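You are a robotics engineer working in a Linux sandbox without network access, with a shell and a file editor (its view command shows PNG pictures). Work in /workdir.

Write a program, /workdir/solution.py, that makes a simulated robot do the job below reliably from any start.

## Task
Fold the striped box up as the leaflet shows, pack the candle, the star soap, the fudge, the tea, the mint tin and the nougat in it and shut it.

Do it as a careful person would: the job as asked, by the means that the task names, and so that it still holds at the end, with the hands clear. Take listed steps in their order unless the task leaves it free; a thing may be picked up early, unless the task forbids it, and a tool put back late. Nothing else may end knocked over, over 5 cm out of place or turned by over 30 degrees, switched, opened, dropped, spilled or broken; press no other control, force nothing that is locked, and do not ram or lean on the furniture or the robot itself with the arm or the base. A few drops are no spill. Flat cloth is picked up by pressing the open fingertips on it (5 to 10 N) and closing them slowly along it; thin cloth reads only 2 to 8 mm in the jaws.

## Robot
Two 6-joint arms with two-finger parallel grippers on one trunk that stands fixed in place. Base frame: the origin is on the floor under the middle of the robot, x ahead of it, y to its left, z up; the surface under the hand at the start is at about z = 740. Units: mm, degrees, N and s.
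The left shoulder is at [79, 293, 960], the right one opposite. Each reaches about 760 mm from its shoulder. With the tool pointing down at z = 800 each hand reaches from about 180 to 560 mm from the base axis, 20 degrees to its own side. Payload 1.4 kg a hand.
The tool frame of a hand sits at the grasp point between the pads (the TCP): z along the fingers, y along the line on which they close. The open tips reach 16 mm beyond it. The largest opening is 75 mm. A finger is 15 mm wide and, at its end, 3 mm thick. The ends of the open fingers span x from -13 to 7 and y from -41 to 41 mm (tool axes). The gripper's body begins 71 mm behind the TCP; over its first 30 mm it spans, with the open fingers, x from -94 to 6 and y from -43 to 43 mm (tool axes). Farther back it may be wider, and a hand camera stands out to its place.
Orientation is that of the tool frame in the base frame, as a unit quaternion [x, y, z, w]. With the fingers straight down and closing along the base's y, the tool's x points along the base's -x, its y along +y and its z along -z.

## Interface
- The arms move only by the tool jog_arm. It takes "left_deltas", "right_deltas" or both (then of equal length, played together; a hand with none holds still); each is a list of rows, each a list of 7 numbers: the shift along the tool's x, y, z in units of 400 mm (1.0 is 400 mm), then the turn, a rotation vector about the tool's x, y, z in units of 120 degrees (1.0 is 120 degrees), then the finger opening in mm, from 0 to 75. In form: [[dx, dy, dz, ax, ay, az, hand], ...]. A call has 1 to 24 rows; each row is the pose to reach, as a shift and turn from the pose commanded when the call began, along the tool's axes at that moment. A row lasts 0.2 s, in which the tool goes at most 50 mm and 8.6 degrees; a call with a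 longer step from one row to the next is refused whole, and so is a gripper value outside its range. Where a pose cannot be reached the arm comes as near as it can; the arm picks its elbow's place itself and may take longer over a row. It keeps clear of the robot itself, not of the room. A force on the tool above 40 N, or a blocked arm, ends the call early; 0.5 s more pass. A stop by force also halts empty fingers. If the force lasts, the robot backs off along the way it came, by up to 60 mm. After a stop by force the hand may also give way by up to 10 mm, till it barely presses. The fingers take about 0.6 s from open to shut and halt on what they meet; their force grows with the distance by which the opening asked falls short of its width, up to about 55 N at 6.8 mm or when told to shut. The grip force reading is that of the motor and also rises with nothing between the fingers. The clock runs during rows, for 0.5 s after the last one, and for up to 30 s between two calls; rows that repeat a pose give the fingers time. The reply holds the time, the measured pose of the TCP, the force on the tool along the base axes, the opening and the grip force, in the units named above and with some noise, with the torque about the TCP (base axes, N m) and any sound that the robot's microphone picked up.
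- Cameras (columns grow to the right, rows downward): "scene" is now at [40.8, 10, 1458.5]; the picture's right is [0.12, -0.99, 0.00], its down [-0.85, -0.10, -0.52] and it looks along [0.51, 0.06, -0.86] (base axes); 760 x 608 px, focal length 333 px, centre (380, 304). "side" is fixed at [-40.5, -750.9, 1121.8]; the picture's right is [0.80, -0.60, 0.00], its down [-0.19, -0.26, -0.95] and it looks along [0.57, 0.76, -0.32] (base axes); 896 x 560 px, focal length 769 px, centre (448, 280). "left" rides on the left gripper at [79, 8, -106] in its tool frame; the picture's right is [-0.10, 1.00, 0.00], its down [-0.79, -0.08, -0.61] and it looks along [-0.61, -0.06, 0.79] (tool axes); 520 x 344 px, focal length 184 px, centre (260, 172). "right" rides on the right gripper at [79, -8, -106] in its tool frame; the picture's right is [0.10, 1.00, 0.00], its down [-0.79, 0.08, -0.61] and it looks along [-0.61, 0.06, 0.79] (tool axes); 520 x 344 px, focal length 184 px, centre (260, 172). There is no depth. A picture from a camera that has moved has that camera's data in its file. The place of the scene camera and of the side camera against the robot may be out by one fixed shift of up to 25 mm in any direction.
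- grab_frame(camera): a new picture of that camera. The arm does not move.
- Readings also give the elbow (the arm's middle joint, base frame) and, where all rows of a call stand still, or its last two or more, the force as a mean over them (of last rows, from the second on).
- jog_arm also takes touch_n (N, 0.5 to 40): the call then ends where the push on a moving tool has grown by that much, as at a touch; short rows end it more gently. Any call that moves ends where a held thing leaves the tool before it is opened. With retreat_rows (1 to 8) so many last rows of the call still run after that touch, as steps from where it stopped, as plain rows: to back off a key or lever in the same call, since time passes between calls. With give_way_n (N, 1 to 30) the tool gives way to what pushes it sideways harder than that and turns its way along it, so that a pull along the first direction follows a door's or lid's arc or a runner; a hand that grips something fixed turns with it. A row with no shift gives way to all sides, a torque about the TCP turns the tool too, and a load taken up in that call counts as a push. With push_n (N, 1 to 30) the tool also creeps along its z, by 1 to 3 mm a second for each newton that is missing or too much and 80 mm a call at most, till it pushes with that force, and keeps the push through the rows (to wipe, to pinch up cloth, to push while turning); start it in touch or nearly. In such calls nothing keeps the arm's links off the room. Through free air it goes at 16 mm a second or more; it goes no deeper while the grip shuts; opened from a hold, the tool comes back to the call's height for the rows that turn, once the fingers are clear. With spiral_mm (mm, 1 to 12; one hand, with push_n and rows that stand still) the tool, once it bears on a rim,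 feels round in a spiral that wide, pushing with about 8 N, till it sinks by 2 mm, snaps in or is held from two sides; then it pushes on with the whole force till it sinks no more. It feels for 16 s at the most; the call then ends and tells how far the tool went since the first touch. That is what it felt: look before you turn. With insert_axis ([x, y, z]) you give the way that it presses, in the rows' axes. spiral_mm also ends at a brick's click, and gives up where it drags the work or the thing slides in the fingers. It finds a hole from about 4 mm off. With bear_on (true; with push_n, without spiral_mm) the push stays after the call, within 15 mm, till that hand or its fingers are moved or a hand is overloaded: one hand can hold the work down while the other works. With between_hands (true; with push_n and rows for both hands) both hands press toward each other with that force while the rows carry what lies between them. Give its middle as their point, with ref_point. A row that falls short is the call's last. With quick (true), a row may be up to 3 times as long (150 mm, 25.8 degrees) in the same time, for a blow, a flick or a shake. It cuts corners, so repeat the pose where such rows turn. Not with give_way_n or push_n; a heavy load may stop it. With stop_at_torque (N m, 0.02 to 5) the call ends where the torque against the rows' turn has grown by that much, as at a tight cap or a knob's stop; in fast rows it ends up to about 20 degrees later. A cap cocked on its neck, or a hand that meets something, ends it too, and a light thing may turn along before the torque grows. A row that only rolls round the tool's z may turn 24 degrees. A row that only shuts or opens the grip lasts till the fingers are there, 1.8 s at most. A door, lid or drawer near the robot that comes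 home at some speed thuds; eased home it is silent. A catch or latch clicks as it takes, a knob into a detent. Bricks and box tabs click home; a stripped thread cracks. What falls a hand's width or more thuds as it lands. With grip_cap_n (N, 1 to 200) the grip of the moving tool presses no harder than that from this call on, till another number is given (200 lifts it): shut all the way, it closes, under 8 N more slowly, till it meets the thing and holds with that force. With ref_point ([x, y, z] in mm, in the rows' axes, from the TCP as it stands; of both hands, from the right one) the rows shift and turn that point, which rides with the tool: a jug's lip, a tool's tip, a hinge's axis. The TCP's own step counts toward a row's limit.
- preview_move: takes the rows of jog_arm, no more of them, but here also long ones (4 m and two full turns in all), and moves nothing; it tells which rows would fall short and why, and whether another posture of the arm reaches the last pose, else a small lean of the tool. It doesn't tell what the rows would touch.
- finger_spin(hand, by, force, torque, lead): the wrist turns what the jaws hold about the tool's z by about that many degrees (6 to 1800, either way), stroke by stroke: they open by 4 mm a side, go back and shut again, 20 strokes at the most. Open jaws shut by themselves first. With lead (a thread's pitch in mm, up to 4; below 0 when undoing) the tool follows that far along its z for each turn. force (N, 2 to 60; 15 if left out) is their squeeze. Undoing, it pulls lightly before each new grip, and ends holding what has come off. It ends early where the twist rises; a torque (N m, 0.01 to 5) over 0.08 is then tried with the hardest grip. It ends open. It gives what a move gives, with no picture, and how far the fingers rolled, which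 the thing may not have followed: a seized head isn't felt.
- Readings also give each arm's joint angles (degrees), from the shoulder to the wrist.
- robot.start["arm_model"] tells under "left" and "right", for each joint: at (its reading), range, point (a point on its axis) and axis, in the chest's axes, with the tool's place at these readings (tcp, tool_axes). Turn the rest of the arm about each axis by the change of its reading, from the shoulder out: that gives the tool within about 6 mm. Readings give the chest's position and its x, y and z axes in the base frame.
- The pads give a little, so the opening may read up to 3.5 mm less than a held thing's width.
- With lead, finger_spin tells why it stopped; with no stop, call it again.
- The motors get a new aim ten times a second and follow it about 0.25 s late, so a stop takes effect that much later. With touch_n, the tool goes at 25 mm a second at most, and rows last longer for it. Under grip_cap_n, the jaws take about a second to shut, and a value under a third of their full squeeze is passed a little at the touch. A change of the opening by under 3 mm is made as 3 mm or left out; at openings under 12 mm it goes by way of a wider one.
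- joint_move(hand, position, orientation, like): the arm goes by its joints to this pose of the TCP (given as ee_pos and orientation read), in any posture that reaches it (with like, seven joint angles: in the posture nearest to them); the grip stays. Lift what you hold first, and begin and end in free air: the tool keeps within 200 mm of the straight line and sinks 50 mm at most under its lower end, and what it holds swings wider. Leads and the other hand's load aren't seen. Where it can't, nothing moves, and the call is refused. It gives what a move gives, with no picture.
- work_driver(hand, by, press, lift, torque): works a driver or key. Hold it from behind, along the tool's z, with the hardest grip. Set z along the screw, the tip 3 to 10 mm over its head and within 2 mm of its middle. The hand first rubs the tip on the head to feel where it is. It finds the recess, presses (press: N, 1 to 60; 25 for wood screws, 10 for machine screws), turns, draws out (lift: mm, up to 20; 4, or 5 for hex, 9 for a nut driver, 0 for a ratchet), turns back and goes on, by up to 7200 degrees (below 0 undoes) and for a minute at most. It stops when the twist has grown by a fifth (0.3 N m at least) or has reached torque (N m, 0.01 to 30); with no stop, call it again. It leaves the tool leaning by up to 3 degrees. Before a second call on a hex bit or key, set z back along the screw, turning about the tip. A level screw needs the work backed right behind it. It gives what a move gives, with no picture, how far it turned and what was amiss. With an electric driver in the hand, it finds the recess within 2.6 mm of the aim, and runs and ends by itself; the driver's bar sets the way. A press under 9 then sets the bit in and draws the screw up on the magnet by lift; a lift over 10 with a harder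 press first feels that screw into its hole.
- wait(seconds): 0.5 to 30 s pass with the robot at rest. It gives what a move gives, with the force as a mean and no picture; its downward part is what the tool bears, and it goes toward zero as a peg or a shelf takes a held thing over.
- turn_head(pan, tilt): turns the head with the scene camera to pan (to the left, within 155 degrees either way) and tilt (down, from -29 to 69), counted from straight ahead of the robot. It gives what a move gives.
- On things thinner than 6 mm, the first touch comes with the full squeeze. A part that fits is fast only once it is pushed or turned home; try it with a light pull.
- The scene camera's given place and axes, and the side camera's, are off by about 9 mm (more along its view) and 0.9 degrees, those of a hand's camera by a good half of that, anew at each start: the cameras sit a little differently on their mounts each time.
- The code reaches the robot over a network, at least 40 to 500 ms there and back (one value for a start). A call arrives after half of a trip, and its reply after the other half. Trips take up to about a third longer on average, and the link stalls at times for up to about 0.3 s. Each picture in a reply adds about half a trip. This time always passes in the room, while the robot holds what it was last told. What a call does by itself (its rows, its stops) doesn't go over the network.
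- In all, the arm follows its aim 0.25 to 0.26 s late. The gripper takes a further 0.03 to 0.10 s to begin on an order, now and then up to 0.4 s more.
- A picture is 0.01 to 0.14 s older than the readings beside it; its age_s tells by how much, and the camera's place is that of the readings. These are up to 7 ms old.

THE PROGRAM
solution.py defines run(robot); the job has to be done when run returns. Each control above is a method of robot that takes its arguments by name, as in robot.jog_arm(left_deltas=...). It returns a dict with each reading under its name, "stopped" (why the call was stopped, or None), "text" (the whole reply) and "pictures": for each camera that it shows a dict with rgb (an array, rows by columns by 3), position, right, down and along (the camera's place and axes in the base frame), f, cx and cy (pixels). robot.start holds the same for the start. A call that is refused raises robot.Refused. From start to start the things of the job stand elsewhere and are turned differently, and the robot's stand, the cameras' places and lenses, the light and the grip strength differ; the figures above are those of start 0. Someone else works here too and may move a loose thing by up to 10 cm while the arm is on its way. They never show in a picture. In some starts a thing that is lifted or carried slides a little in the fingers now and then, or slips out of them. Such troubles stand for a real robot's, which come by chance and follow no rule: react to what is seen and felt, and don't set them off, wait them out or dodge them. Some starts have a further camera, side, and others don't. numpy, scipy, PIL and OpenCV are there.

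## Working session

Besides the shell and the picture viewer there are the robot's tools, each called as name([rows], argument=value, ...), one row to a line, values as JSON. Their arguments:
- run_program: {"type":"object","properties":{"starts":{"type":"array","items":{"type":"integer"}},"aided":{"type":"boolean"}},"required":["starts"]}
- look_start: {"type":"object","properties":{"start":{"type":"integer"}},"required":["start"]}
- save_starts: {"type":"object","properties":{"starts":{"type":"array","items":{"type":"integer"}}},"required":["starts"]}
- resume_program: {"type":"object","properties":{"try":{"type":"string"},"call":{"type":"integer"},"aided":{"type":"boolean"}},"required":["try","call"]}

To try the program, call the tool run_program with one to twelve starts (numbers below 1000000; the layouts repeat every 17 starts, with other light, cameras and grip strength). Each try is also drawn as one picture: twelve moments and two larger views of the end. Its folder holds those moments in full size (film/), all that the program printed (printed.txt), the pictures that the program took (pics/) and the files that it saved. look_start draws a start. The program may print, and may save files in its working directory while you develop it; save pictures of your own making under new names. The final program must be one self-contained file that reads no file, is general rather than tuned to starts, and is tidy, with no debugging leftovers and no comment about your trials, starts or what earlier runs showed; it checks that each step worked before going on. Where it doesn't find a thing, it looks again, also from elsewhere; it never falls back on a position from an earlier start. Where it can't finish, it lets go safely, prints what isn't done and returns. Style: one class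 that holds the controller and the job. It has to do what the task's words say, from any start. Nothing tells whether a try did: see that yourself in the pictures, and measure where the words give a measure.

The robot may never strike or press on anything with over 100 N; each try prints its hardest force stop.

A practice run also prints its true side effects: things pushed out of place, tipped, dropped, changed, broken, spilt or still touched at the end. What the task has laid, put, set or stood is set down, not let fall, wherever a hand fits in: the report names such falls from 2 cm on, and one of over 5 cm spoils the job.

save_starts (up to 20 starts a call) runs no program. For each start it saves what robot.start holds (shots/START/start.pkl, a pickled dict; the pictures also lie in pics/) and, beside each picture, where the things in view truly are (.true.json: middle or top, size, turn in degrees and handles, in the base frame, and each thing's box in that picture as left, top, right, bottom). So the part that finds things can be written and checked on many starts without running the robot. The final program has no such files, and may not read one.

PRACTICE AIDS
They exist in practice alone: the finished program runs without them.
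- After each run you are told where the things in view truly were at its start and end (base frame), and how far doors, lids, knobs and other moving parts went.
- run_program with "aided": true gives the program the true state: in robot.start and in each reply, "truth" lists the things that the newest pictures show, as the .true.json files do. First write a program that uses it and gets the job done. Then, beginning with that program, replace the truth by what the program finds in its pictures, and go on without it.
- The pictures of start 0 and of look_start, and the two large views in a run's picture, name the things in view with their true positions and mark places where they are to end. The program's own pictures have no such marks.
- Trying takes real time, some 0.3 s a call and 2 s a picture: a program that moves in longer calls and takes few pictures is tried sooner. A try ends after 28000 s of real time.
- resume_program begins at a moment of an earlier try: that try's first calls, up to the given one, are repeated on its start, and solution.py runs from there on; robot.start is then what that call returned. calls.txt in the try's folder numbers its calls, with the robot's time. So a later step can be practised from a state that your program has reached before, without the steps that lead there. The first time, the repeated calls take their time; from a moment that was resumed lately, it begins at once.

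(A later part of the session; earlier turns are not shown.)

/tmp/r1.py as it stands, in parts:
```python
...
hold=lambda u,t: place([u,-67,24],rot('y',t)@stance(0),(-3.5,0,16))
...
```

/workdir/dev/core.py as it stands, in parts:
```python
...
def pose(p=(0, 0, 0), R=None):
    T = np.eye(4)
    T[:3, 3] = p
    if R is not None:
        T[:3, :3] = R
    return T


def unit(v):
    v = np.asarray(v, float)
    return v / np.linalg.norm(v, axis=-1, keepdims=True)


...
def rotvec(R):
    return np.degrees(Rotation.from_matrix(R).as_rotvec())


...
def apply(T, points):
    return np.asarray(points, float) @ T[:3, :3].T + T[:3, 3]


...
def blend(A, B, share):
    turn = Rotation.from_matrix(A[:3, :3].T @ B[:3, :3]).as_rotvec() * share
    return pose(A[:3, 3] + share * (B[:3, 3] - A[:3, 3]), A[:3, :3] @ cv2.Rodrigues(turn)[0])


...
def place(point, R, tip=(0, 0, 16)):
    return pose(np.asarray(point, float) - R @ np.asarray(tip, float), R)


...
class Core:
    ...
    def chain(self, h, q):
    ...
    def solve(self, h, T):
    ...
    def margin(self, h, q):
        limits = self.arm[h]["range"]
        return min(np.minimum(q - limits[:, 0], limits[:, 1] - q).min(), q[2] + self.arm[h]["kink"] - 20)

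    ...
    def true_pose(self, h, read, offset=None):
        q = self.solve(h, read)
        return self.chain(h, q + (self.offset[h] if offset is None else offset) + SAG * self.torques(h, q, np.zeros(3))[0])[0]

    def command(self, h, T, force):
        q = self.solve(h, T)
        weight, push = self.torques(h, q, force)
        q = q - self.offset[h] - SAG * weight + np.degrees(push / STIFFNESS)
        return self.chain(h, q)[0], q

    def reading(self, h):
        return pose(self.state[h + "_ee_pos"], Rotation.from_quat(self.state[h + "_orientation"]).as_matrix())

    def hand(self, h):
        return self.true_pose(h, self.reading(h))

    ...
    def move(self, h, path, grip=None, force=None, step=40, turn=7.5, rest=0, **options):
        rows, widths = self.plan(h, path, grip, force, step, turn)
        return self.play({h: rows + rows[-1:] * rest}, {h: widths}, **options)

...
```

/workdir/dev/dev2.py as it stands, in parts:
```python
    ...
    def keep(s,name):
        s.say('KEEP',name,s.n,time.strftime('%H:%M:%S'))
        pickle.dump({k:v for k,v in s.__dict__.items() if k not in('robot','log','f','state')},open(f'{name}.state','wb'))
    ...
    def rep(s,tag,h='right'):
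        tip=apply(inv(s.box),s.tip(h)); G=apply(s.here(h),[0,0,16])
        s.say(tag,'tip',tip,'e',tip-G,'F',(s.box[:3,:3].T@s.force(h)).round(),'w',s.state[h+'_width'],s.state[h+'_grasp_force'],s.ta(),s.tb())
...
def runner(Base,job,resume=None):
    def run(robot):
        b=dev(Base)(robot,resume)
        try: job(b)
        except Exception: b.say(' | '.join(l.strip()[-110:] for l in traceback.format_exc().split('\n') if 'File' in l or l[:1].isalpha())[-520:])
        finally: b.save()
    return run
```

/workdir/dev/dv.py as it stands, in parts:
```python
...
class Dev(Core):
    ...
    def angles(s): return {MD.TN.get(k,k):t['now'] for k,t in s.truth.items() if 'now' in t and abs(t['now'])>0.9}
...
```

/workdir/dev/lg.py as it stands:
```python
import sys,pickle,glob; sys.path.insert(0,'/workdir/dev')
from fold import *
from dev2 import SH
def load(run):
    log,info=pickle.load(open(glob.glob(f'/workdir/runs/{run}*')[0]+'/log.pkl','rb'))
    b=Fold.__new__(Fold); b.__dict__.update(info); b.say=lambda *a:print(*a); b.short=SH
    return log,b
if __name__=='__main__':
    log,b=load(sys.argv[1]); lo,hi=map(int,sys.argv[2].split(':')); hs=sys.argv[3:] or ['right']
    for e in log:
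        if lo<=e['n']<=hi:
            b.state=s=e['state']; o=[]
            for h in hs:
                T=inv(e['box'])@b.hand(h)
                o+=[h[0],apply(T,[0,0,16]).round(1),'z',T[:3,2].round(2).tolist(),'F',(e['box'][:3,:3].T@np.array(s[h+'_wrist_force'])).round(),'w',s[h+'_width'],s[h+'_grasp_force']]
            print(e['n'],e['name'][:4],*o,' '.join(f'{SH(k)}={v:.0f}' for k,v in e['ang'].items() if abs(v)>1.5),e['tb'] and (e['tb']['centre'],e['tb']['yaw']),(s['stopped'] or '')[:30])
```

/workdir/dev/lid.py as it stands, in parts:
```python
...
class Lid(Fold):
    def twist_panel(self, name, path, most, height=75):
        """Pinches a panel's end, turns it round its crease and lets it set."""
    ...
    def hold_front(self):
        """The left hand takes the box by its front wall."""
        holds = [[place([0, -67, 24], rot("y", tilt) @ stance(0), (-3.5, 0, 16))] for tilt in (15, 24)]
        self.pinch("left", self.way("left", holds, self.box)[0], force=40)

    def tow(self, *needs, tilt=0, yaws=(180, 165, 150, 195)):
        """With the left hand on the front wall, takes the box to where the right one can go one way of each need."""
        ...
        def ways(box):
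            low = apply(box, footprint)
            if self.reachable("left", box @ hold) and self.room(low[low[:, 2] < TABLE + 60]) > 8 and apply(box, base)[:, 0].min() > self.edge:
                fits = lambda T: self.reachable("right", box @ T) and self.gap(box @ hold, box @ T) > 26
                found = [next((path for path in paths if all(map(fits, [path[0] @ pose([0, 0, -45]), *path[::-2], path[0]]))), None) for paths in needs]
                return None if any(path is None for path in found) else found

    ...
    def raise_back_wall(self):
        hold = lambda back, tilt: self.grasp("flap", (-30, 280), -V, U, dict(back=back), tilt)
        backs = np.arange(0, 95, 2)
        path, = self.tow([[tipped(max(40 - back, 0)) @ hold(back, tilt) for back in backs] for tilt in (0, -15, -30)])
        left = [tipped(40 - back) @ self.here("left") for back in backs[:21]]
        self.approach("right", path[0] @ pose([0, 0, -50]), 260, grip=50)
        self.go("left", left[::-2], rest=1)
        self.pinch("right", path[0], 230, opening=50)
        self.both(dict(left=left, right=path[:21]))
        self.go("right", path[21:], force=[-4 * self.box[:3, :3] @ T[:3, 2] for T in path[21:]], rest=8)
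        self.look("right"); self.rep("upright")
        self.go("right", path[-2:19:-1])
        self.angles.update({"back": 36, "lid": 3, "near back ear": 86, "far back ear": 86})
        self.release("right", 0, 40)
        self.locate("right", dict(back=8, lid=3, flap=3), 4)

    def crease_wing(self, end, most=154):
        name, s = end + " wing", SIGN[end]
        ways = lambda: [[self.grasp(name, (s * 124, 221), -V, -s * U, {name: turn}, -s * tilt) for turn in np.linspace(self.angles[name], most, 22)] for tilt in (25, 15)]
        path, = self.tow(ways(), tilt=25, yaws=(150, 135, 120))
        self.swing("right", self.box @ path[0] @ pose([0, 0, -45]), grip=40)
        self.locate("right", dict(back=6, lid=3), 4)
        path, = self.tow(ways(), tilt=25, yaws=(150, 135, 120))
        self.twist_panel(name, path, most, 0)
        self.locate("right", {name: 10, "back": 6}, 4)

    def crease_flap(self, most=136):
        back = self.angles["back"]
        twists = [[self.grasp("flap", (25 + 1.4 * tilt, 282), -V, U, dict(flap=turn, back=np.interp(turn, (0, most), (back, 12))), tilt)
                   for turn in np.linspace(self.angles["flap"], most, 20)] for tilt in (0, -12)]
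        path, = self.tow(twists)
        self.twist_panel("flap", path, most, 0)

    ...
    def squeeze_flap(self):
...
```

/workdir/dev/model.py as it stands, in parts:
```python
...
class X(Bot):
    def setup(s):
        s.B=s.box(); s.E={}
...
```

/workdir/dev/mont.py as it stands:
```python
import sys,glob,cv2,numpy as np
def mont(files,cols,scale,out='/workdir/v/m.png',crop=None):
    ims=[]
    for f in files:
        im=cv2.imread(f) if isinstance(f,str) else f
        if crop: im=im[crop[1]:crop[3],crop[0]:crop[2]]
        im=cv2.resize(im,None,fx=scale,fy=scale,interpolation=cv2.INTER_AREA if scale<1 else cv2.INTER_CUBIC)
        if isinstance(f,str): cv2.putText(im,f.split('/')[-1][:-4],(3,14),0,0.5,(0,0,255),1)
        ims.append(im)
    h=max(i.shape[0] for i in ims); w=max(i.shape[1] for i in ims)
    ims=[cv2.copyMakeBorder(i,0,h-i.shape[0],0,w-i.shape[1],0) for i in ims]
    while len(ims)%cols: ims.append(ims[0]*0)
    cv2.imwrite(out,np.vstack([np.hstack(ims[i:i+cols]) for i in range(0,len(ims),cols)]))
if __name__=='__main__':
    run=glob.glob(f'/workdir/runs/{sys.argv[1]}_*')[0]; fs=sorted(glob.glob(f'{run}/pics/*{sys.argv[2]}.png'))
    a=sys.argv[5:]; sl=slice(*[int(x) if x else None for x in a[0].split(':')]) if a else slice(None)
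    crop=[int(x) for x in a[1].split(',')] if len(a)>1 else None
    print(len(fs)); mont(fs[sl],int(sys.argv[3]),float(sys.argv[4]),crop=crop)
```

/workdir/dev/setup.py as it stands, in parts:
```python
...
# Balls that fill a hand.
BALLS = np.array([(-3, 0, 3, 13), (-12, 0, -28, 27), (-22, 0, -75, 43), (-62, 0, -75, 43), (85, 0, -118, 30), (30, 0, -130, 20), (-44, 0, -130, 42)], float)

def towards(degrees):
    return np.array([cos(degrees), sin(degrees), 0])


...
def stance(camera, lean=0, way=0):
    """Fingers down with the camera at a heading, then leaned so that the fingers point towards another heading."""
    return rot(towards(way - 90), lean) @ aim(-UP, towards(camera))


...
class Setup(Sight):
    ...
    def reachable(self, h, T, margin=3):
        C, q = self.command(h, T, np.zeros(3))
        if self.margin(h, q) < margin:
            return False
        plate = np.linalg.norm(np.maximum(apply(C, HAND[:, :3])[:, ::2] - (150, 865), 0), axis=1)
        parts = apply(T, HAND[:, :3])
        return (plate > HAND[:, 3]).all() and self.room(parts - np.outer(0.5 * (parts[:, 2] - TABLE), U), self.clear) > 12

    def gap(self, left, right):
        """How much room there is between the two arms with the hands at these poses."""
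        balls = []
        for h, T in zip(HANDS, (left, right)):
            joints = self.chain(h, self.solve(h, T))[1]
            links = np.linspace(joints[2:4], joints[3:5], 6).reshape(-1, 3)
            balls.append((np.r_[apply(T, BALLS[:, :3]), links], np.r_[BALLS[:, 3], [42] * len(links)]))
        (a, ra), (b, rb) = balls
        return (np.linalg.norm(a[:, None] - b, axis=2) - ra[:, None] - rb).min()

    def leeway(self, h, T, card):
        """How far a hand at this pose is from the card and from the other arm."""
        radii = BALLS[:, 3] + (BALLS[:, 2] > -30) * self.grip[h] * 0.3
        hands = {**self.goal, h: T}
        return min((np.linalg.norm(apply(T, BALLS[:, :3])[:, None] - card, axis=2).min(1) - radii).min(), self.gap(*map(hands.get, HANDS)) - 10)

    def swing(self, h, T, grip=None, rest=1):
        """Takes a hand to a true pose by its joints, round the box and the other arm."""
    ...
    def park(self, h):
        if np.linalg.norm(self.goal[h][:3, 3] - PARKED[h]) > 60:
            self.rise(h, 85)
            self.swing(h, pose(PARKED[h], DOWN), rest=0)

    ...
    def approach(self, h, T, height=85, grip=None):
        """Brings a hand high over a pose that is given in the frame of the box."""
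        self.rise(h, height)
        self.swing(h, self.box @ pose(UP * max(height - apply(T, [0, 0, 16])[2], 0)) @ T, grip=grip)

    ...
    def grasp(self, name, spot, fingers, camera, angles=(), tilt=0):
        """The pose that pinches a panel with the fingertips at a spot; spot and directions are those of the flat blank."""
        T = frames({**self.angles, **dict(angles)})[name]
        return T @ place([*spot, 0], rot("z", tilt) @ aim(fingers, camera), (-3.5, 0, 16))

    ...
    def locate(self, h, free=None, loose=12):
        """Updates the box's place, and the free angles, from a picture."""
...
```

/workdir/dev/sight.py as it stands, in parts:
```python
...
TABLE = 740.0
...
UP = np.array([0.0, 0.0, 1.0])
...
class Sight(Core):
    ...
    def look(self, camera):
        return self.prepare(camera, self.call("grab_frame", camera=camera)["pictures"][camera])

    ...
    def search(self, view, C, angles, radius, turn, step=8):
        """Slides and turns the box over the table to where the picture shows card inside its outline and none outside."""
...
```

```bash
cd /workdir/dev; cat > /tmp/g1.py <<'EOF_PY'
import sys; sys.path.insert(0,'/workdir/dev')
from lg import *
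np.set_printoptions(precision=0,suppress=True,linewidth=200)
for run,n in(('050',459),('056',502)):
    log,b=load(run); e=[e for e in log if e['n']==n][0]; b.state=e['state']
    L,R=b.reading('left'),b.reading('right')
    print(run,b.gap(L,R),b.gap(b.hand('left'),b.hand('right')),b.offset)
    P=[]
    for h,T in zip(HANDS,(L,R)):
        j=b.chain(h,b.solve(h,T))[1]; links=np.linspace(j[2:4],j[3:5],6).reshape(-1,3)
        P.append((np.r_[apply(T,BALLS[:,:3]),links],np.r_[BALLS[:,3],[42]*12]))
    D=np.linalg.norm(P[0][0][:,None]-P[1][0],axis=2)-P[0][1][:,None]-P[1][1]
    for k in np.argsort(D.ravel())[:6]:
        i,j=np.unravel_index(k,D.shape); print('  ',i,j,D[i,j].round(),apply(inv(L),P[0][0][i]),apply(inv(R),P[1][0][j]))
EOF_PY
python /tmp/g1.py; python -c "
import sys,glob,cv2; sys.path.insert(0,'/workdir/dev')
from mont import *
mont([sorted(glob.glob('/workdir/runs/%s*/film/*'%r))[-1] for r in('050','056')],2,0.9)"; ls /workdir/runs/056*/film
```

```text
050 32.19948544439697 39.50688359238248 {'left': array([-0., -1.,  2.,  0.,  1., -1.]), 'right': array([-1., -1.,  1.,  2., -1.,  2.])}
   10 2 32.0 [ -53.   13. -223.] [-22.   0. -75.]
   17 2 33.0 [ -56.   17. -237.] [-22.   0. -75.]
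   8 2 33.0 [ -56.   17. -237.] [-22.   0. -75.]
   12 2 33.0 [ -51.   10. -209.] [-22.   0. -75.]
   14 2 36.0 [ -49.    7. -195.] [-22.   0. -75.]
   16 2 40.0 [ -46.    3. -180.] [-22.   0. -75.]
056 36.446951012294434 46.314935928321916 {'left': array([-0., -1.,  2.,  0.,  1., -1.]), 'right': array([-1., -1.,  1.,  2., -1.,  2.])}
   18 10 36.0 [ -44.    0. -166.] [ -66.  -44. -199.]
   18 17 37.0 [ -44.    0. -166.] [ -72.  -55. -208.]
   18 8 37.0 [ -44.    0. -166.] [ -72.  -55. -208.]
   18 12 38.0 [ -44.    0. -166.] [ -61.  -33. -191.]
   16 17 38.0 [ -46.    2. -181.] [ -72.  -55. -208.]
   16 8 38.0 [ -46.    2. -181.] [ -72.  -55. -208.]
00_1021s.png
01_1021s.png
02_1021s.png
03_1021s.png
04_1021s.png
05_1021s.png
06_1043s.png
07_1043s.png
08_1043s.png
09_1043s.png
10_1043s.png
11_1043s.png
```

View /workdir/v/m.png

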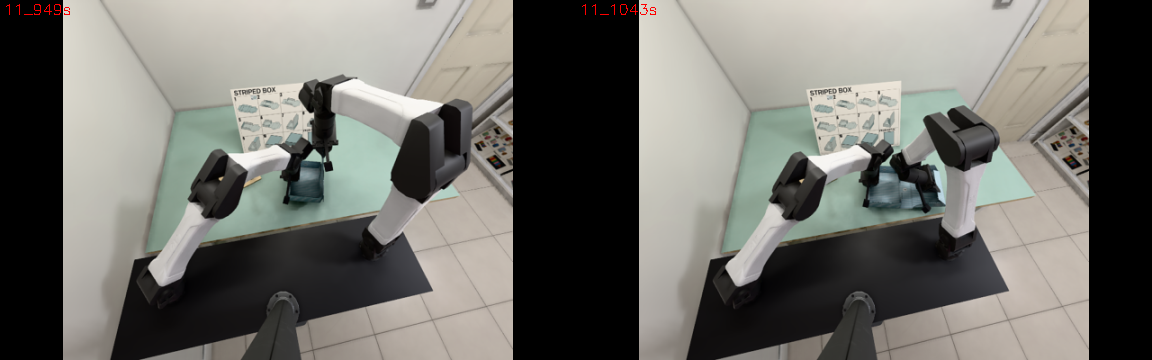

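```bash
cd /workdir; cat > solution.py <<'EOF_S'
import sys; sys.path.insert(0,'/workdir/dev')
from dev2 import *
from lid import *
def job(b):
    rng=np.random.default_rng(1); out=[]
    b.sent={h:b.reading(h) for h in HANDS}
    row=lambda h,T:(lambda D:[*map(float,D[:3,3]/400),*map(float,rotvec(D[:3,:3])/120),0.])(inv(b.sent[h])@T)
    okq=lambda h,T:b.margin(h,b.solve(h,T))>6
    for grp in range(8):
        while True:
            L=place([rng.uniform(340,420),rng.uniform(-150,-40),TABLE+rng.uniform(100,120)],stance(180+rng.uniform(-50,20),rng.uniform(0,45) if grp%2 else rng.uniform(0,20),rng.uniform(250,350)))
            if okq('left',L) and b.reachable('left',L): break
        b.swing('right',pose(PARKED['right'],DOWN)); b.swing('left',L); L=b.sent['left']
        for _ in range(8):
            while True:
                R=stance(rng.uniform(0,360),rng.uniform(0,65),rng.uniform(0,360)); w=apply(L,[0,0,-rng.uniform(0,220)])
                far=place(w+towards(rng.uniform(220,320))*rng.uniform(230,300)+UP*rng.uniform(-20,90),R,(-30,0,-rng.uniform(0,200)))
                if okq('right',far) and b.reachable('right',far) and b.gap(L,far)>70 and far[2,3]>TABLE+90 and min(b.gap(L,T) for T in b.arc('right',[b.sent['right'],far]))>60: break
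            try: b.move('right',b.arc('right',[b.goal['right'],far]),step=47,turn=8.3)
            except Trouble: continue
            for k in range(6):
                d=unit(w+rng.normal(0,60,3)-apply(far,[-30,0,-rng.uniform(0,200)])); R=rot(rng.normal(size=3),rng.uniform(0,25))@far[:3,:3]
                end=pose(far[:3,3]+d*260,R); path=[blend(far,end,s) for s in np.linspace(0,1,200)]
                g=np.array([b.gap(L,T) for T in path]); i0=np.argmax(g<70); i1=np.argmax(g<-10)
                if i1<=i0 or not all(okq('right',T) for T in path[:i1:5]): continue
                path=[blend(path[i0],path[i1],s) for s in np.linspace(0,1,24)]
                r=b.robot.preview_move(right_deltas=[row('right',T) for T in path])
                out.append((L,path,r['text']))
    pickle.dump(out,open('gaps.pkl','wb'))
run=runner(Lid,job,'042_start12:a')
EOF_S
```

```text
(no output)
```

resume_program(try="042_start12", call=56, aided=true)

```text
start 12: the program ran to its end; ended at 647 s after 367 calls; force stops 0; side effects: none; picture: runs/057_start12/film.png
truly, at the start (base frame, mm): striped box middle [349.0, -190.0, 741.0], turned 172.0 degrees; candle middle [415.0, 219.0, 759.0], turned 26.0 degrees; striped box inside top [349.0, -192.0, 742.0], turned 172.0 degrees; star soap middle [479.0, 247.0, 758.0], turned 13.0 degrees; fudge middle [444.0, 144.0, 758.0], turned 109.0 degrees; tea middle [509.0, 170.0, 759.0], turned 28.0 degrees; mint tin middle [474.0, 70.0, 758.0], turned 10.0 degrees; nougat middle [539.0, 96.0, 758.0], turned 116.0 degrees; striped box front wall middle [363.0, -96.0, 741.0], turned to -0.0 degrees (shut 90.0, open 0.0); striped box wall top middle [367.0, -68.0, 741.0], turned to -0.0 degrees (shut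 90.0, open 0.0); striped box inner wall middle [371.0, -40.0, 741.0], turned to -0.0 degrees (shut 90.0, open 0.0); striped box right front ear middle [248.0, -78.0, 741.0], turned to -0.0 degrees (shut 90.0, open 0.0); striped box right side middle [233.0, -173.0, 741.0], turned to -0.0 degrees (shut 90.0, open 0.0); treats board middle [477.0, 157.0, 744.0], turned 22.0 degrees; striped box left front ear middle [479.0, -112.0, 741.0], turned to -0.0 degrees (shut 90.0, open 0.0); striped box left side middle [465.0, -207.0, 741.0], turned to -0.0 degrees (shut 90.0, open 0.0)
truly, at the end (base frame, mm): striped box middle [391.0, -194.0, 741.0], turned 171.0 degrees; candle middle [415.0, 219.0, 759.0], turned 26.0 degrees; striped box inside top [391.0, -196.0, 742.0], turned 171.0 degrees; star soap middle [479.0, 247.0, 758.0], turned 13.0 degrees; fudge middle [444.0, 144.0, 758.0], turned 109.0 degrees; tea middle [509.0, 170.0, 759.0], turned 28.0 degrees; mint tin middle [474.0, 70.0, 758.0], turned 10.0 degrees; nougat middle [539.0, 96.0, 758.0], turned 116.0 degrees; striped box inner wall middle [414.0, -44.0, 741.0], turned to -0.0 degrees (shut 90.0, open 0.0); striped box wall top middle [410.0, -72.0, 741.0], turned to -0.0 degrees (shut 90.0, open 0.0); striped box back wall middle [377.0, -289.0, 741.0], turned to 0.0 degrees (shut 90.0, open 0.0); striped box front wall middle [406.0, -100.0, 741.0], turned to 0.0 degrees (shut 90.0, open 0.0); striped box left back ear middle [493.0, -306.0, 741.0], turned to 0.2 degrees (shut 90.0, open 0.0); striped box right front ear middle [290.0, -82.0, 741.0], turned to 0.2 degrees (shut 90.0, open 0.0); striped box lid middle [364.0, -380.0, 741.0], turned to -0.0 degrees (shut 90.0, open 0.0); striped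 box left side middle [507.0, -212.0, 741.0], turned to 0.2 degrees (shut 90.0, open 0.0)
truly, parts that move: striped box front wall turns from 90 (shut) to 0 (open) degrees: -0 at the start, -0 to -0 on the way, 0 at the end; striped box wall top turns from 90 (shut) to 0 (open) degrees: -0 at the start, -0 to -0 on the way, -0 at the end; striped box inner wall turns from 90 (shut) to 0 (open) degrees: -0 at the start, -0 to -0 on the way, -0 at the end; striped box right front ear turns from 90 (shut) to 0 (open) degrees: -0 at the start, -0 to 0.2 on the way, 0.2 at the end; striped box right side turns from 90 (shut) to 0 (open) degrees: -0 at the start, -0 to 0.2 on the way, 0.2 at the end; striped box left front ear turns from 90 (shut) to 0 (open) degrees: -0 at the start, -0 to 0.1 on the way, 0.1 at the end; striped box left side turns from 90 (shut) to 0 (open) degrees: -0 at the start, -0 to 0.2 on the way, 0.2 at the end; striped box back wall turns from 90 (shut) to 0 (open) degrees: -0 at the start, -0 to 0.1 on the way, 0 at the end
```

```bash
cd /workdir; dev/L 057 | tail -5; python -c "
import pickle,glob
o=pickle.load(open(glob.glob('runs/057*/gaps.pkl')[0],'rb')); print(len(o))
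for x in o[:3]: print(x[2][:500]); print('--')"
```

```text
057_start12
96 387s # ["right hand out of reach, approached as far as the arm can: row 7 (row 7: the arm would meet the robot's body; short by 4.0 mm and 3.0 degrees)"]
99 390s # ["right hand out of reach, approached as far as the arm can: row 1 (row 1: the arm would meet the robot's body; short by 7.0 mm and 4.0 degrees)"]
118 477s # ["right hand out of reach, approached as far as the arm can: row 10 (row 10: the arm would meet the robot's body; short by 21.0 mm and 4.0 degrees)"]
272
every row is in reach
--
every row is in reach
--
every row is in reach
--
```

```bash
cd /workdir; cat > /tmp/g2.py <<'EOF_PY'
import sys; sys.path.insert(0,'/workdir/dev')
from lg import *
import collections
np.set_printoptions(precision=0,suppress=True,linewidth=200)
log,b=load('057'); o=pickle.load(open(glob.glob('/workdir/runs/057*/gaps.pkl')[0],'rb'))
print(collections.Counter(re.sub(r'[\d.]+','N',t)[:110] for *_,t in o).most_common(6))
print([t for *_,t in o if 'other arm' in t][0][:600])
EOF_PY
python /tmp/g2.py
```

```text
[('every row is in reach', 86), ('right hand would fall short: row N, N, N, N, N, N, N (row N: the arm would meet the other arm; short by N mm a', 15), ('right hand would fall short: row N, N, N, N, N, N, N, N, N, N, N (row N: the arm would meet the other arm; sho', 14), ('right hand would fall short: row N, N, N, N, N (row N: the arm would meet the other arm; short by N mm and N d', 14), ('right hand would fall short: row N, N, N (row N: the arm would meet the other arm; short by N mm and N degrees', 12), ('right hand would fall short: row N, N, N, N, N, N, N, N, N (row N: the arm would meet the other arm; short by ', 11)]
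right hand would fall short: row 22, 23, 24 (row 22: the arm would meet the other arm; short by 6.0 mm and 0.0 degrees; no clear posture reaches the last pose from here)
```

```bash
cd /workdir; cat > /tmp/g2.py <<'EOF_PY'
import sys; sys.path.insert(0,'/workdir/dev')
from lg import *
np.set_printoptions(precision=0,suppress=True,linewidth=200)
log,b=load('057'); o=pickle.load(open(glob.glob('/workdir/runs/057*/gaps.pkl')[0],'rb'))
S=[]
for L,path,t in o:
    m=re.search(r'\(row (\d+): the arm would meet the other arm; short by ([\d.]+)',t)
    if m and int(m[1])>1: S.append((L,path[max(int(m[1])-2,0)],1))
    elif 'every' in t: S.append((L,path[-1],0))
for run,n in(('050',459),('056',502)):
    lg_,_=load(run); b.state=[e for e in lg_ if e['n']==n][0]['state']; S+=[(b.reading('left'),b.reading('right'),1)]*3
edge=np.array([s[2] for s in S])>0
g=np.array([b.gap(L,R) for L,R,_ in S]); print(edge.sum(),np.percentile(g[edge],[0,5,25,50,75,95,100]))
def fr(h,T):
    _,p,a=b.chain(h,b.solve(h,T)); n=unit(p[4]-p[3]); f=unit(p[3]-p[2])
    return [T,pose(p[4],np.c_[a[4],np.cross(a[5],a[4]),a[5]]),pose(p[4],np.c_[a[4],a[3],n]),pose(p[3],np.c_[np.cross(a[3],f),a[3],f])]
F=np.array([[fr(h,T) for h,T in zip(HANDS,s[:2])] for s in S])
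B=[(0,*x) for x in BALLS]+[(1,0,0,20,40),(2,0,0,0,42),(2,50,0,0,35),(2,-50,0,0,35),(2,0,0,-70,45),(3,0,0,-50,42),(3,0,0,-100,42),(3,0,0,-150,42),(3,0,0,-200,42)]
k=np.array([x[0] for x in B],int); x0=np.array([x[1:] for x in B],float)
def gaps(x):
    x=x.reshape(-1,4); P=np.einsum('shbij,bj->shbi',F[:,:,k][...,:3,:3],x[:,:3])+F[:,:,k][...,:3,3]
    D=np.linalg.norm(P[:,0,:,None]-P[:,1,None],axis=3)-x[:,3][:,None]-x[:,3]
    return D.reshape(len(D),-1).min(1)
def res(x):
    g=gaps(x); return np.r_[np.where(edge,g*np.where(g>0,2,1),np.minimum(g,0))/5,(x-x0.ravel())/np.tile([20,4,20,12],len(B))]
x=least_squares(res,x0.ravel(),loss='soft_l1').x; g=gaps(x)
print(np.percentile(g[edge],[0,5,25,50,75,95,100]),np.percentile(g[~edge],[0,5,25]),g[-6::3]); print(np.c_[k,x.reshape(-1,4),x0])
EOF_PY
python /tmp/g2.py
```

```text
187 [-8. -5.  6. 19. 34. 63. 69.]
[-19. -12.  -6.  -2.   2.  19.  30.] [-21. -17.  -6.] [ 2. -4.]
[[   0.  -14.   -2.   23.   12.   -3.    0.    3.   13.]
 [   0.  -12.    3.  -35.   21.  -12.    0.  -28.   27.]
 [   0.  -28.   -2.  -70.   36.  -22.    0.  -75.   43.]
 [   0.  -58.    4.  -81.   51.  -62.    0.  -75.   43.]
 [   0.   72.   14. -120.   19.   85.    0. -118.   30.]
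 [   0.   39.   -2. -126.    8.   30.    0. -130.   20.]
 [   0.  -53.   -1. -115.   37.  -44.    0. -130.   42.]
 [   1.    1.    0.   20.   31.    0.    0.   20.   40.]
 [   2.    3.    0.    7.   32.    0.    0.    0.   42.]
 [   2.   45.   -2.   -4.   35.   50.    0.    0.   35.]
 [   2.  -67.    2.    1.   37.  -50.    0.    0.   35.]
 [   2.   -0.   -3.  -64.   54.    0.    0.  -70.   45.]
 [   3.    0.    1.  -50.   38.    0.    0.  -50.   42.]
 [   3.   -2.    0. -100.   40.    0.    0. -100.   42.]
 [   3.    0.    0. -150.   42.    0.    0. -150.   42.]
 [   3.    0.    0. -200.   42.    0.    0. -200.   42.]]
```

```bash
cd /workdir; python - <<'EOF_PY'
p='/workdir/dev/setup.py'; s=open(p).read()
old=s[s.index('    def gap('):s.index('    def leeway(')]
new='''    def gap(self, left, right):
        """How much room there is between the two arms with the hands at these poses."""
        balls = []
        for h, T in zip(HANDS, (left, right)):
            C, joints, axes = self.chain(h, self.command(h, T, np.zeros(3))[1])
            motor, forearm = joints[4] + np.outer((45, 0, -67), axes[4]), np.linspace(joints[3], joints[2], 6)
            balls.append((np.r_[apply(C, BALLS[:, :3]), motor, forearm], np.r_[BALLS[:, 3], 36, 36, 37, 53, [40] * 5]))
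        (a, ra), (b, rb) = balls
        return (np.linalg.norm(a[:, None] - b, axis=2) - ra[:, None] - rb).min()

'''
s=s.replace(old,new)
s=s.replace("[(-3, 0, 3, 13), (-12, 0, -28, 27), (-22, 0, -75, 43), (-62, 0, -75, 43), (85, 0, -118, 30), (30, 0, -130, 20), (-44, 0, -130, 42)]","[(-5, 0, 8, 13), (-12, 0, -30, 24), (-26, 0, -72, 39), (-59, 0, -80, 49), (80, 0, -120, 26), (35, 0, -128, 12), (-48, 0, -130, 36)]")
s=s.replace("self.gap(*map(hands.get, HANDS)) - 10)","self.gap(*map(hands.get, HANDS)))")
open(p,'w').write(s)
p='/workdir/dev/lid.py'; s=open(p).read()
s=s.replace("box @ T) > 26","box @ T) > 10")
open(p,'w').write(s)
EOF_PY
cat > /tmp/g3.py <<'EOF_PY'
exec(open('/tmp/g2.py').read().split("g=np.array([b.gap")[0])
g=np.array([b.gap(b.true_pose('left',L),b.true_pose('right',R)) for L,R,_ in S]); print(np.percentile(g[edge],[0,5,25,50,75,90,95,100]),g[-6::3],b.arm['left']['neck'])
EOF_PY
python /tmp/g3.py; cat > /tmp/r5.py <<'EOF_PY'
exec(open('/tmp/r1.py').read().split("yaws=(180")[0])
for yaw in (180,165,150):
  for xy in ((380,-120),(380,-180)):
    box=pose([*xy,TABLE],rot('z',yaw))
    for t in (0,-12):
        o=[]
        for k,bk in ((0,34),(0,94),(115,20),(125,12),(136,12)):
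            T=box@b.grasp('flap',(25+1.4*t if k else -30,282),-V,U,{'flap':k,'back':bk},t)
            q=b.command('right',T,np.zeros(3))[1]; lim=b.arm['right']['range']; m=np.minimum(q-lim[:,0],lim[:,1]-q)
            o.append(f"J{m.argmin()+1}:{m.min():.0f} g"+'/'.join(f"{b.gap(box@hold(u,tt),T):.0f}" for u,tt in((0,15),(-55,15),(55,15),(55,24))))
        print(yaw,xy,t,' | '.join(o))
EOF_PY
python /tmp/r5.py
```

```text
[-19. -11.  -6.  -0.   6.  17.  22.  29.] [-2. -8.] 73.95609387592832
[ 373.9 -202.3  740. ] 207.0
180 (380, -120) 0 J4:-6 g239/251/239/247 | J4:6 g6/14/32/57 | J4:38 g22/21/31/37 | J5:41 g12/34/22/40 | J5:33 g-20/0/3/25
180 (380, -120) -12 J4:13 g240/252/240/247 | J4:23 g7/22/26/48 | J5:40 g8/17/22/30 | J5:38 g19/28/12/20 | J5:28 g-11/18/-19/-3
180 (380, -180) 0 J4:-31 g240/414/217/210 | J4:9 g7/230/36/62 | J5:42 g26/233/27/31 | J5:39 g16/231/22/38 | J5:29 g-15/204/1/23
180 (380, -180) -12 J4:-3 g238/430/239/234 | J4:25 g7/223/31/48 | J5:41 g21/225/22/25 | J5:39 g26/219/11/16 | J5:28 g-1/191/-19/-8
165 (380, -120) 0 J4:17 g256/262/255/261 | J4:8 g18/22/29/49 | J4:27 g21/36/28/42 | J4:31 g13/34/21/37 | J4:21 g-17/3/0/24
165 (380, -120) -12 J5:34 g257/263/255/261 | J4:21 g19/21/25/42 | J4:39 g10/32/22/30 | J5:41 g24/39/14/22 | J4:33 g-14/16/-19/-1
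165 (380, -180) 0 J4:4 g254/372/252/259 | J4:10 g16/168/31/52 | J4:37 g28/171/34/47 | J4:42 g20/165/26/41 | J4:32 g-11/138/5/28
165 (380, -180) -12 J4:19 g255/372/253/259 | J4:24 g16/160/26/45 | J5:40 g14/162/30/34 | J5:38 g28/155/20/26 | J5:29 g-5/124/-13/2
150 (380, -120) 0 J4:34 g259/281/263/266 | J4:9 g33/58/39/54 | J4:20 g21/45/25/37 | J4:24 g16/38/19/34 | J4:14 g-10/7/-2/20
150 (380, -120) -12 J5:33 g260/281/264/267 | J4:19 g35/57/35/48 | J4:26 g26/42/21/26 | J4:31 g21/40/13/20 | J4:20 g-7/2/-17/-2
150 (380, -180) 0 J4:21 g260/297/264/266 | J4:11 g30/73/37/54 | J4:27 g27/69/32/45 | J4:32 g21/63/27/42 | J4:22 g-7/32/5/27
150 (380, -180) -12 J5:35 g260/297/264/267 | J4:22 g31/70/33/47 | J4:37 g24/57/28/34 | J4:42 g27/61/21/28 | J4:31 g-6/22/-11/4
```

```bash
cd /workdir; python - <<'EOF_PY'
p='/workdir/dev/lid.py'; s=open(p).read()
s=s.replace('''place([0, -67, 24], rot("y", tilt) @ stance(0), (-3.5, 0, 16))] for tilt in (15, 24)]''','''place([u, -67, 24], rot("y", tilt) @ stance(0), (-3.5, 0, 16))] for u, tilt in ((55, 24), (20, 24), (0, 15))]''')
s=s.replace('''        self.locate("right", dict(back=8, lid=3, flap=3), 4)\n''','')
old=s[s.index('    def crease_wing('):s.index('    def crease_flap(')]
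new='''    def crease_wing(self, end, most=154):
        name, s = end + " wing", SIGN[end]
        ways = [[self.grasp(name, (s * 124, 221), -V, -s * U, {name: turn}, -s * tilt) for turn in np.linspace(self.angles[name], most, 22)] for tilt in (25, 15)]
        path, = self.tow(ways, tilt=25, yaws=(150, 135, 120))
        self.twist_panel(name, path, most, 0)

'''
s=s.replace(old,new).replace('"back": 36, "lid": 3','"back": 33, "lid": 2')
open(p,'w').write(s)
EOF_PY
cat > solution.py <<'EOF_S'
import sys; sys.path.insert(0,'/workdir/dev')
from dev2 import *
from lid import *
def job(b):
    def see(k): b.park('right'); b.look('scene'); b.rep(k); b.keep(k)
    b.angles.update({'near back ear':84,'far back ear':84})
    b.approach('right',place([0,200,0],stance(0)),150)
    b.hold_front()
    b.raise_back_wall(); see('m')
    for end in 'near','far':
        b.crease_wing(end); see(end)
    b.crease_flap(); see('n'); b.angles['back']=29
    b.squeeze_flap(); see('o')
run=runner(Lid,job,'048_start12:l')
EOF_S
```

```text
(no output)
```

resume_program(try="048_start12", call=443, aided=true)

```text
start 12: the program ran to its end; ended at 1075 s after 73 calls; force stops 0; side effects: treats front is still touched; treats inner is still touched; picture: runs/058_start12/film.png
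truly, at the start (base frame, mm): striped box middle [349.0, -190.0, 741.0], turned 172.0 degrees; candle middle [415.0, 219.0, 759.0], turned 26.0 degrees; striped box inside top [349.0, -192.0, 742.0], turned 172.0 degrees; star soap middle [479.0, 247.0, 758.0], turned 13.0 degrees; fudge middle [444.0, 144.0, 758.0], turned 109.0 degrees; tea middle [509.0, 170.0, 759.0], turned 28.0 degrees; mint tin middle [474.0, 70.0, 758.0], turned 10.0 degrees; nougat middle [539.0, 96.0, 758.0], turned 116.0 degrees; striped box front wall middle [363.0, -96.0, 741.0], turned to -0.0 degrees (shut 90.0, open 0.0); striped box wall top middle [367.0, -68.0, 741.0], turned to -0.0 degrees (shut 90.0, open 0.0); striped box inner wall middle [371.0, -40.0, 741.0], turned to -0.0 degrees (shut 90.0, open 0.0); striped box right front ear middle [248.0, -78.0, 741.0], turned to -0.0 degrees (shut 90.0, open 0.0); striped box right side middle [233.0, -173.0, 741.0], turned to -0.0 degrees (shut 90.0, open 0.0); treats board middle [477.0, 157.0, 744.0], turned 22.0 degrees; striped box left front ear middle [479.0, -112.0, 741.0], turned to -0.0 degrees (shut 90.0, open 0.0); striped box left side middle [465.0, -207.0, 741.0], turned to -0.0 degrees (shut 90.0, open 0.0)
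truly, at the end (base frame, mm): striped box middle [414.0, -169.0, 741.0], turned 166.0 degrees; striped box inside top [413.0, -170.0, 742.0], turned 166.0 degrees; star soap middle [479.0, 247.0, 758.0], turned 13.0 degrees; nougat middle [539.0, 96.0, 758.0], turned 116.0 degrees; striped box right front ear middle [369.0, -89.0, 767.0], turned to 90.0 degrees (shut 90.0, open 0.0); striped box inner wall middle [429.0, -106.0, 768.0], turned to 93.4 degrees (shut 90.0, open 0.0); striped box front wall middle [430.0, -102.0, 767.0], turned to 90.4 degrees (shut 90.0, open 0.0); striped box wall top middle [430.0, -104.0, 793.0], turned to 87.1 degrees (shut 90.0, open 0.0); striped box right side middle [325.0, -147.0, 767.0], turned to 89.2 degrees (shut 90.0, open 0.0); striped box right back ear middle [335.0, -221.0, 767.0], turned to 84.4 degrees (shut 90.0, open 0.0); striped box left side middle [502.0, -191.0, 767.0], turned to 89.2 degrees (shut 90.0, open 0.0); striped box back wall middle [391.0, -261.0, 745.0], turned to 9.7 degrees (shut 90.0, open 0.0); striped box left back ear middle [458.0, -252.0, 767.0], turned to 84.3 degrees (shut 90.0, open 0.0); striped box lid flap middle [354.0, -407.0, 810.0], turned to 76.5 degrees (shut 90.0, open 0.0); striped box right lid wing middle [283.0, -324.0, 789.0], turned to 86.0 degrees (shut 90.0, open 0.0); striped box lid middle [369.0, -348.0, 769.0], turned to 7.3 degrees (shut 90.0, open 0.0)
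truly, parts that move: striped box front wall turns from 90 (shut) to 0 (open) degrees: -0 at the start, -0 to 90.5 on the way, 90.4 at the end; striped box wall top turns from 90 (shut) to 0 (open) degrees: -0 at the start, -0 to 89.9 on the way, 87.1 at the end; striped box inner wall turns from 90 (shut) to 0 (open) degrees: -0 at the start, -0 to 93.4 on the way, 93.4 at the end; striped box right front ear turns from 90 (shut) to 0 (open) degrees: -0 at the start, -0 to 90 on the way, 90 at the end; striped box right side turns from 90 (shut) to 0 (open) degrees: -0 at the start, -0 to 89.2 on the way, 89.2 at the end; striped box left front ear turns from 90 (shut) to 0 (open) degrees: -0 at the start, -0 to 90 on the way, 90 at the end; striped box left side turns from 90 (shut) to 0 (open) degrees: -0 at the start, -0 to 89.7 on the way, 89.2 at the end; striped box right back ear turns from 90 (shut) to 0 (open) degrees: 84.5 at the start, 84.3 to 89.1 on the way, 84.4 at the end
```

```bash
cd /workdir; dev/L 058
```

```text
058_start12
448 917s pinched tip [58.3 -66.2 21.7] e [0.1 0.8 -0.9] F [1. -1. 0.] w 5.8 35.9 nbe=84 fbe=84 [387 -202 1 y179 t0]
455 933s pinched tip [-26.9 196.5 222.8] e [0.1 0.3 -1.8] F [-1. 1. -0.] w 1.4 25.7 nbe=84 fbe=84 [388 -182 44 y179 t39]
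459 947s upright tip [-27.9 56. 211.9] e [-1. 1.1 2.9] F [3. 1. -0.] w 1.4 25.9 back=81 flap=-2 lid=15 nbe=89 fbe=84 [387 -196 1 y179 t1]
465 960s m tip [116.4 321.3 221.1] e [-1.7 1.4 -2.9] F [-2. 2. -0.] w 40.3 0.1 back=32 lid=4 nbe=85 fbe=85 [386 -198 1 y179 t1]
465 960s KEEP m 465 12:13:21
465 960s tow [363.3 -134.3] 150.0
467 965s tight swing right -10.4 -3.7
471 980s pinched tip [120.6 195.4 86.3] e [-0.3 -0.4 -0.6] F [0. 0. -0.] w 0.7 59.3 back=33 lid=4 nbe=85 fbe=85 [378 -130 28 y150 t24]
473 987s twisted tip [59.3 190.7 98.6] e [1.4 3.2 -0.3] F [0. 1. 1.] w 0.7 59.1 back=31 lid=4 nw=153 nbe=85 fbe=85 [376 -131 28 y149 t23]
478 998s near tip [-93.9 437.1 11.8] e [0.8 1. 0.8] F [-3. 2. -0.] w 19.8 0.0 back=30 lid=4 nw=86 nbe=85 fbe=85 [376 -130 28 y150 t23]
478 998s KEEP near 478 12:14:21
478 998s tow [344.7 -155.3] 135.0
483 1010s pinched tip [-120.6 195.5 85.7] e [0. 0.1 -0.9] F [0. 0. 0.] w 0.7 58.7 back=30 lid=4 nw=86 nbe=85 fbe=85 [360 -150 27 y135 t23]
485 1018s twisted tip [-56.2 186.7 97.4] e [1.9 -0.4 -1. ] F [0. -1. 1.] w 0.7 59.2 back=30 lid=4 nw=86 fw=152 nbe=85 fbe=85 [361 -152 28 y136 t24]
490 1025s far tip [-190.7 376.3 38.7] e [0.2 -0.2 -0.1] F [1. -0. -0.] w 19.8 0.2 inner=93 back=30 lid=4 nw=86 fw=86 nbe=85 fbe=85 [362 -151 27 y136 t23]
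490 1025s KEEP far 490 12:15:01
490 1025s tow [400. -160.] 150.0
495 1038s pinched tip [28.9 243. 122.3] e [0.4 -1.6 1.2] F [-0. 1. -0.] w 0.7 59.5 inner=93 back=29 lid=4 nw=86 fw=86 nbe=85 fbe=85 [412 -156 0 y150 t0]
497 1045s twisted tip [29.8 221. 54. ] e [1.3 -3.7 -3.6] F [1. 1. 1.] w 0.7 59.0 inner=93 back=29 flap=136 lid=3 nw=86 fw=86 nbe=85 fbe=85 [411 -156 0 y149 t0]
502 1053s n tip [-50.8 386.3 223.3] e [-0.7 -0.5 -0.7] F [4. -1. -2.] w 19.8 0.1 inner=93 back=17 flap=77 lid=3 nw=86 fw=86 nbe=84 fbe=84 [411 -156 0 y150 t0]
502 1053s KEEP n 502 12:15:45
502 1053s tow [400. -180.] 165.0
507 1062s wiped tip [4.3 226.7 97.4] e [0.9 0.9 0.2] F [-2. 3. -2.] w 47.9 0.1 inner=93 back=17 flap=77 lid=3 nw=86 fw=86 nbe=84 fbe=84 [410 -176 0 y165 t0]
509 1064s wiped tip [-5.1 211.5 70.8] e [-8.5 13.2 -9.8] F [-2. 12. 2.] w 48.2 1.6 back=17 flap=77 lid=21 nw=86 fw=86 nbe=84 fbe=84 [418 -162 0 y168 t0]
511 1067s squeezed tip [-6. 214.2 66.8] e [-9.4 13.9 -10.4] F [1. 9. 4.] w 39.2 15.8 back=17 flap=77 lid=21 nw=86 fw=86 nbe=84 fbe=84 [418 -162 0 y168 t0]
516 1074s o tip [55.2 365.7 222.5] e [-1.7 -1.5 -1.5] F [-1. 1. -1.] w 60.1 0.0 inner=93 back=10 flap=76 lid=7 nw=86 fw=86 nbe=84 fbe=84 [414 -169 0 y166 t0]
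516 1074s KEEP o 516 12:16:14
```

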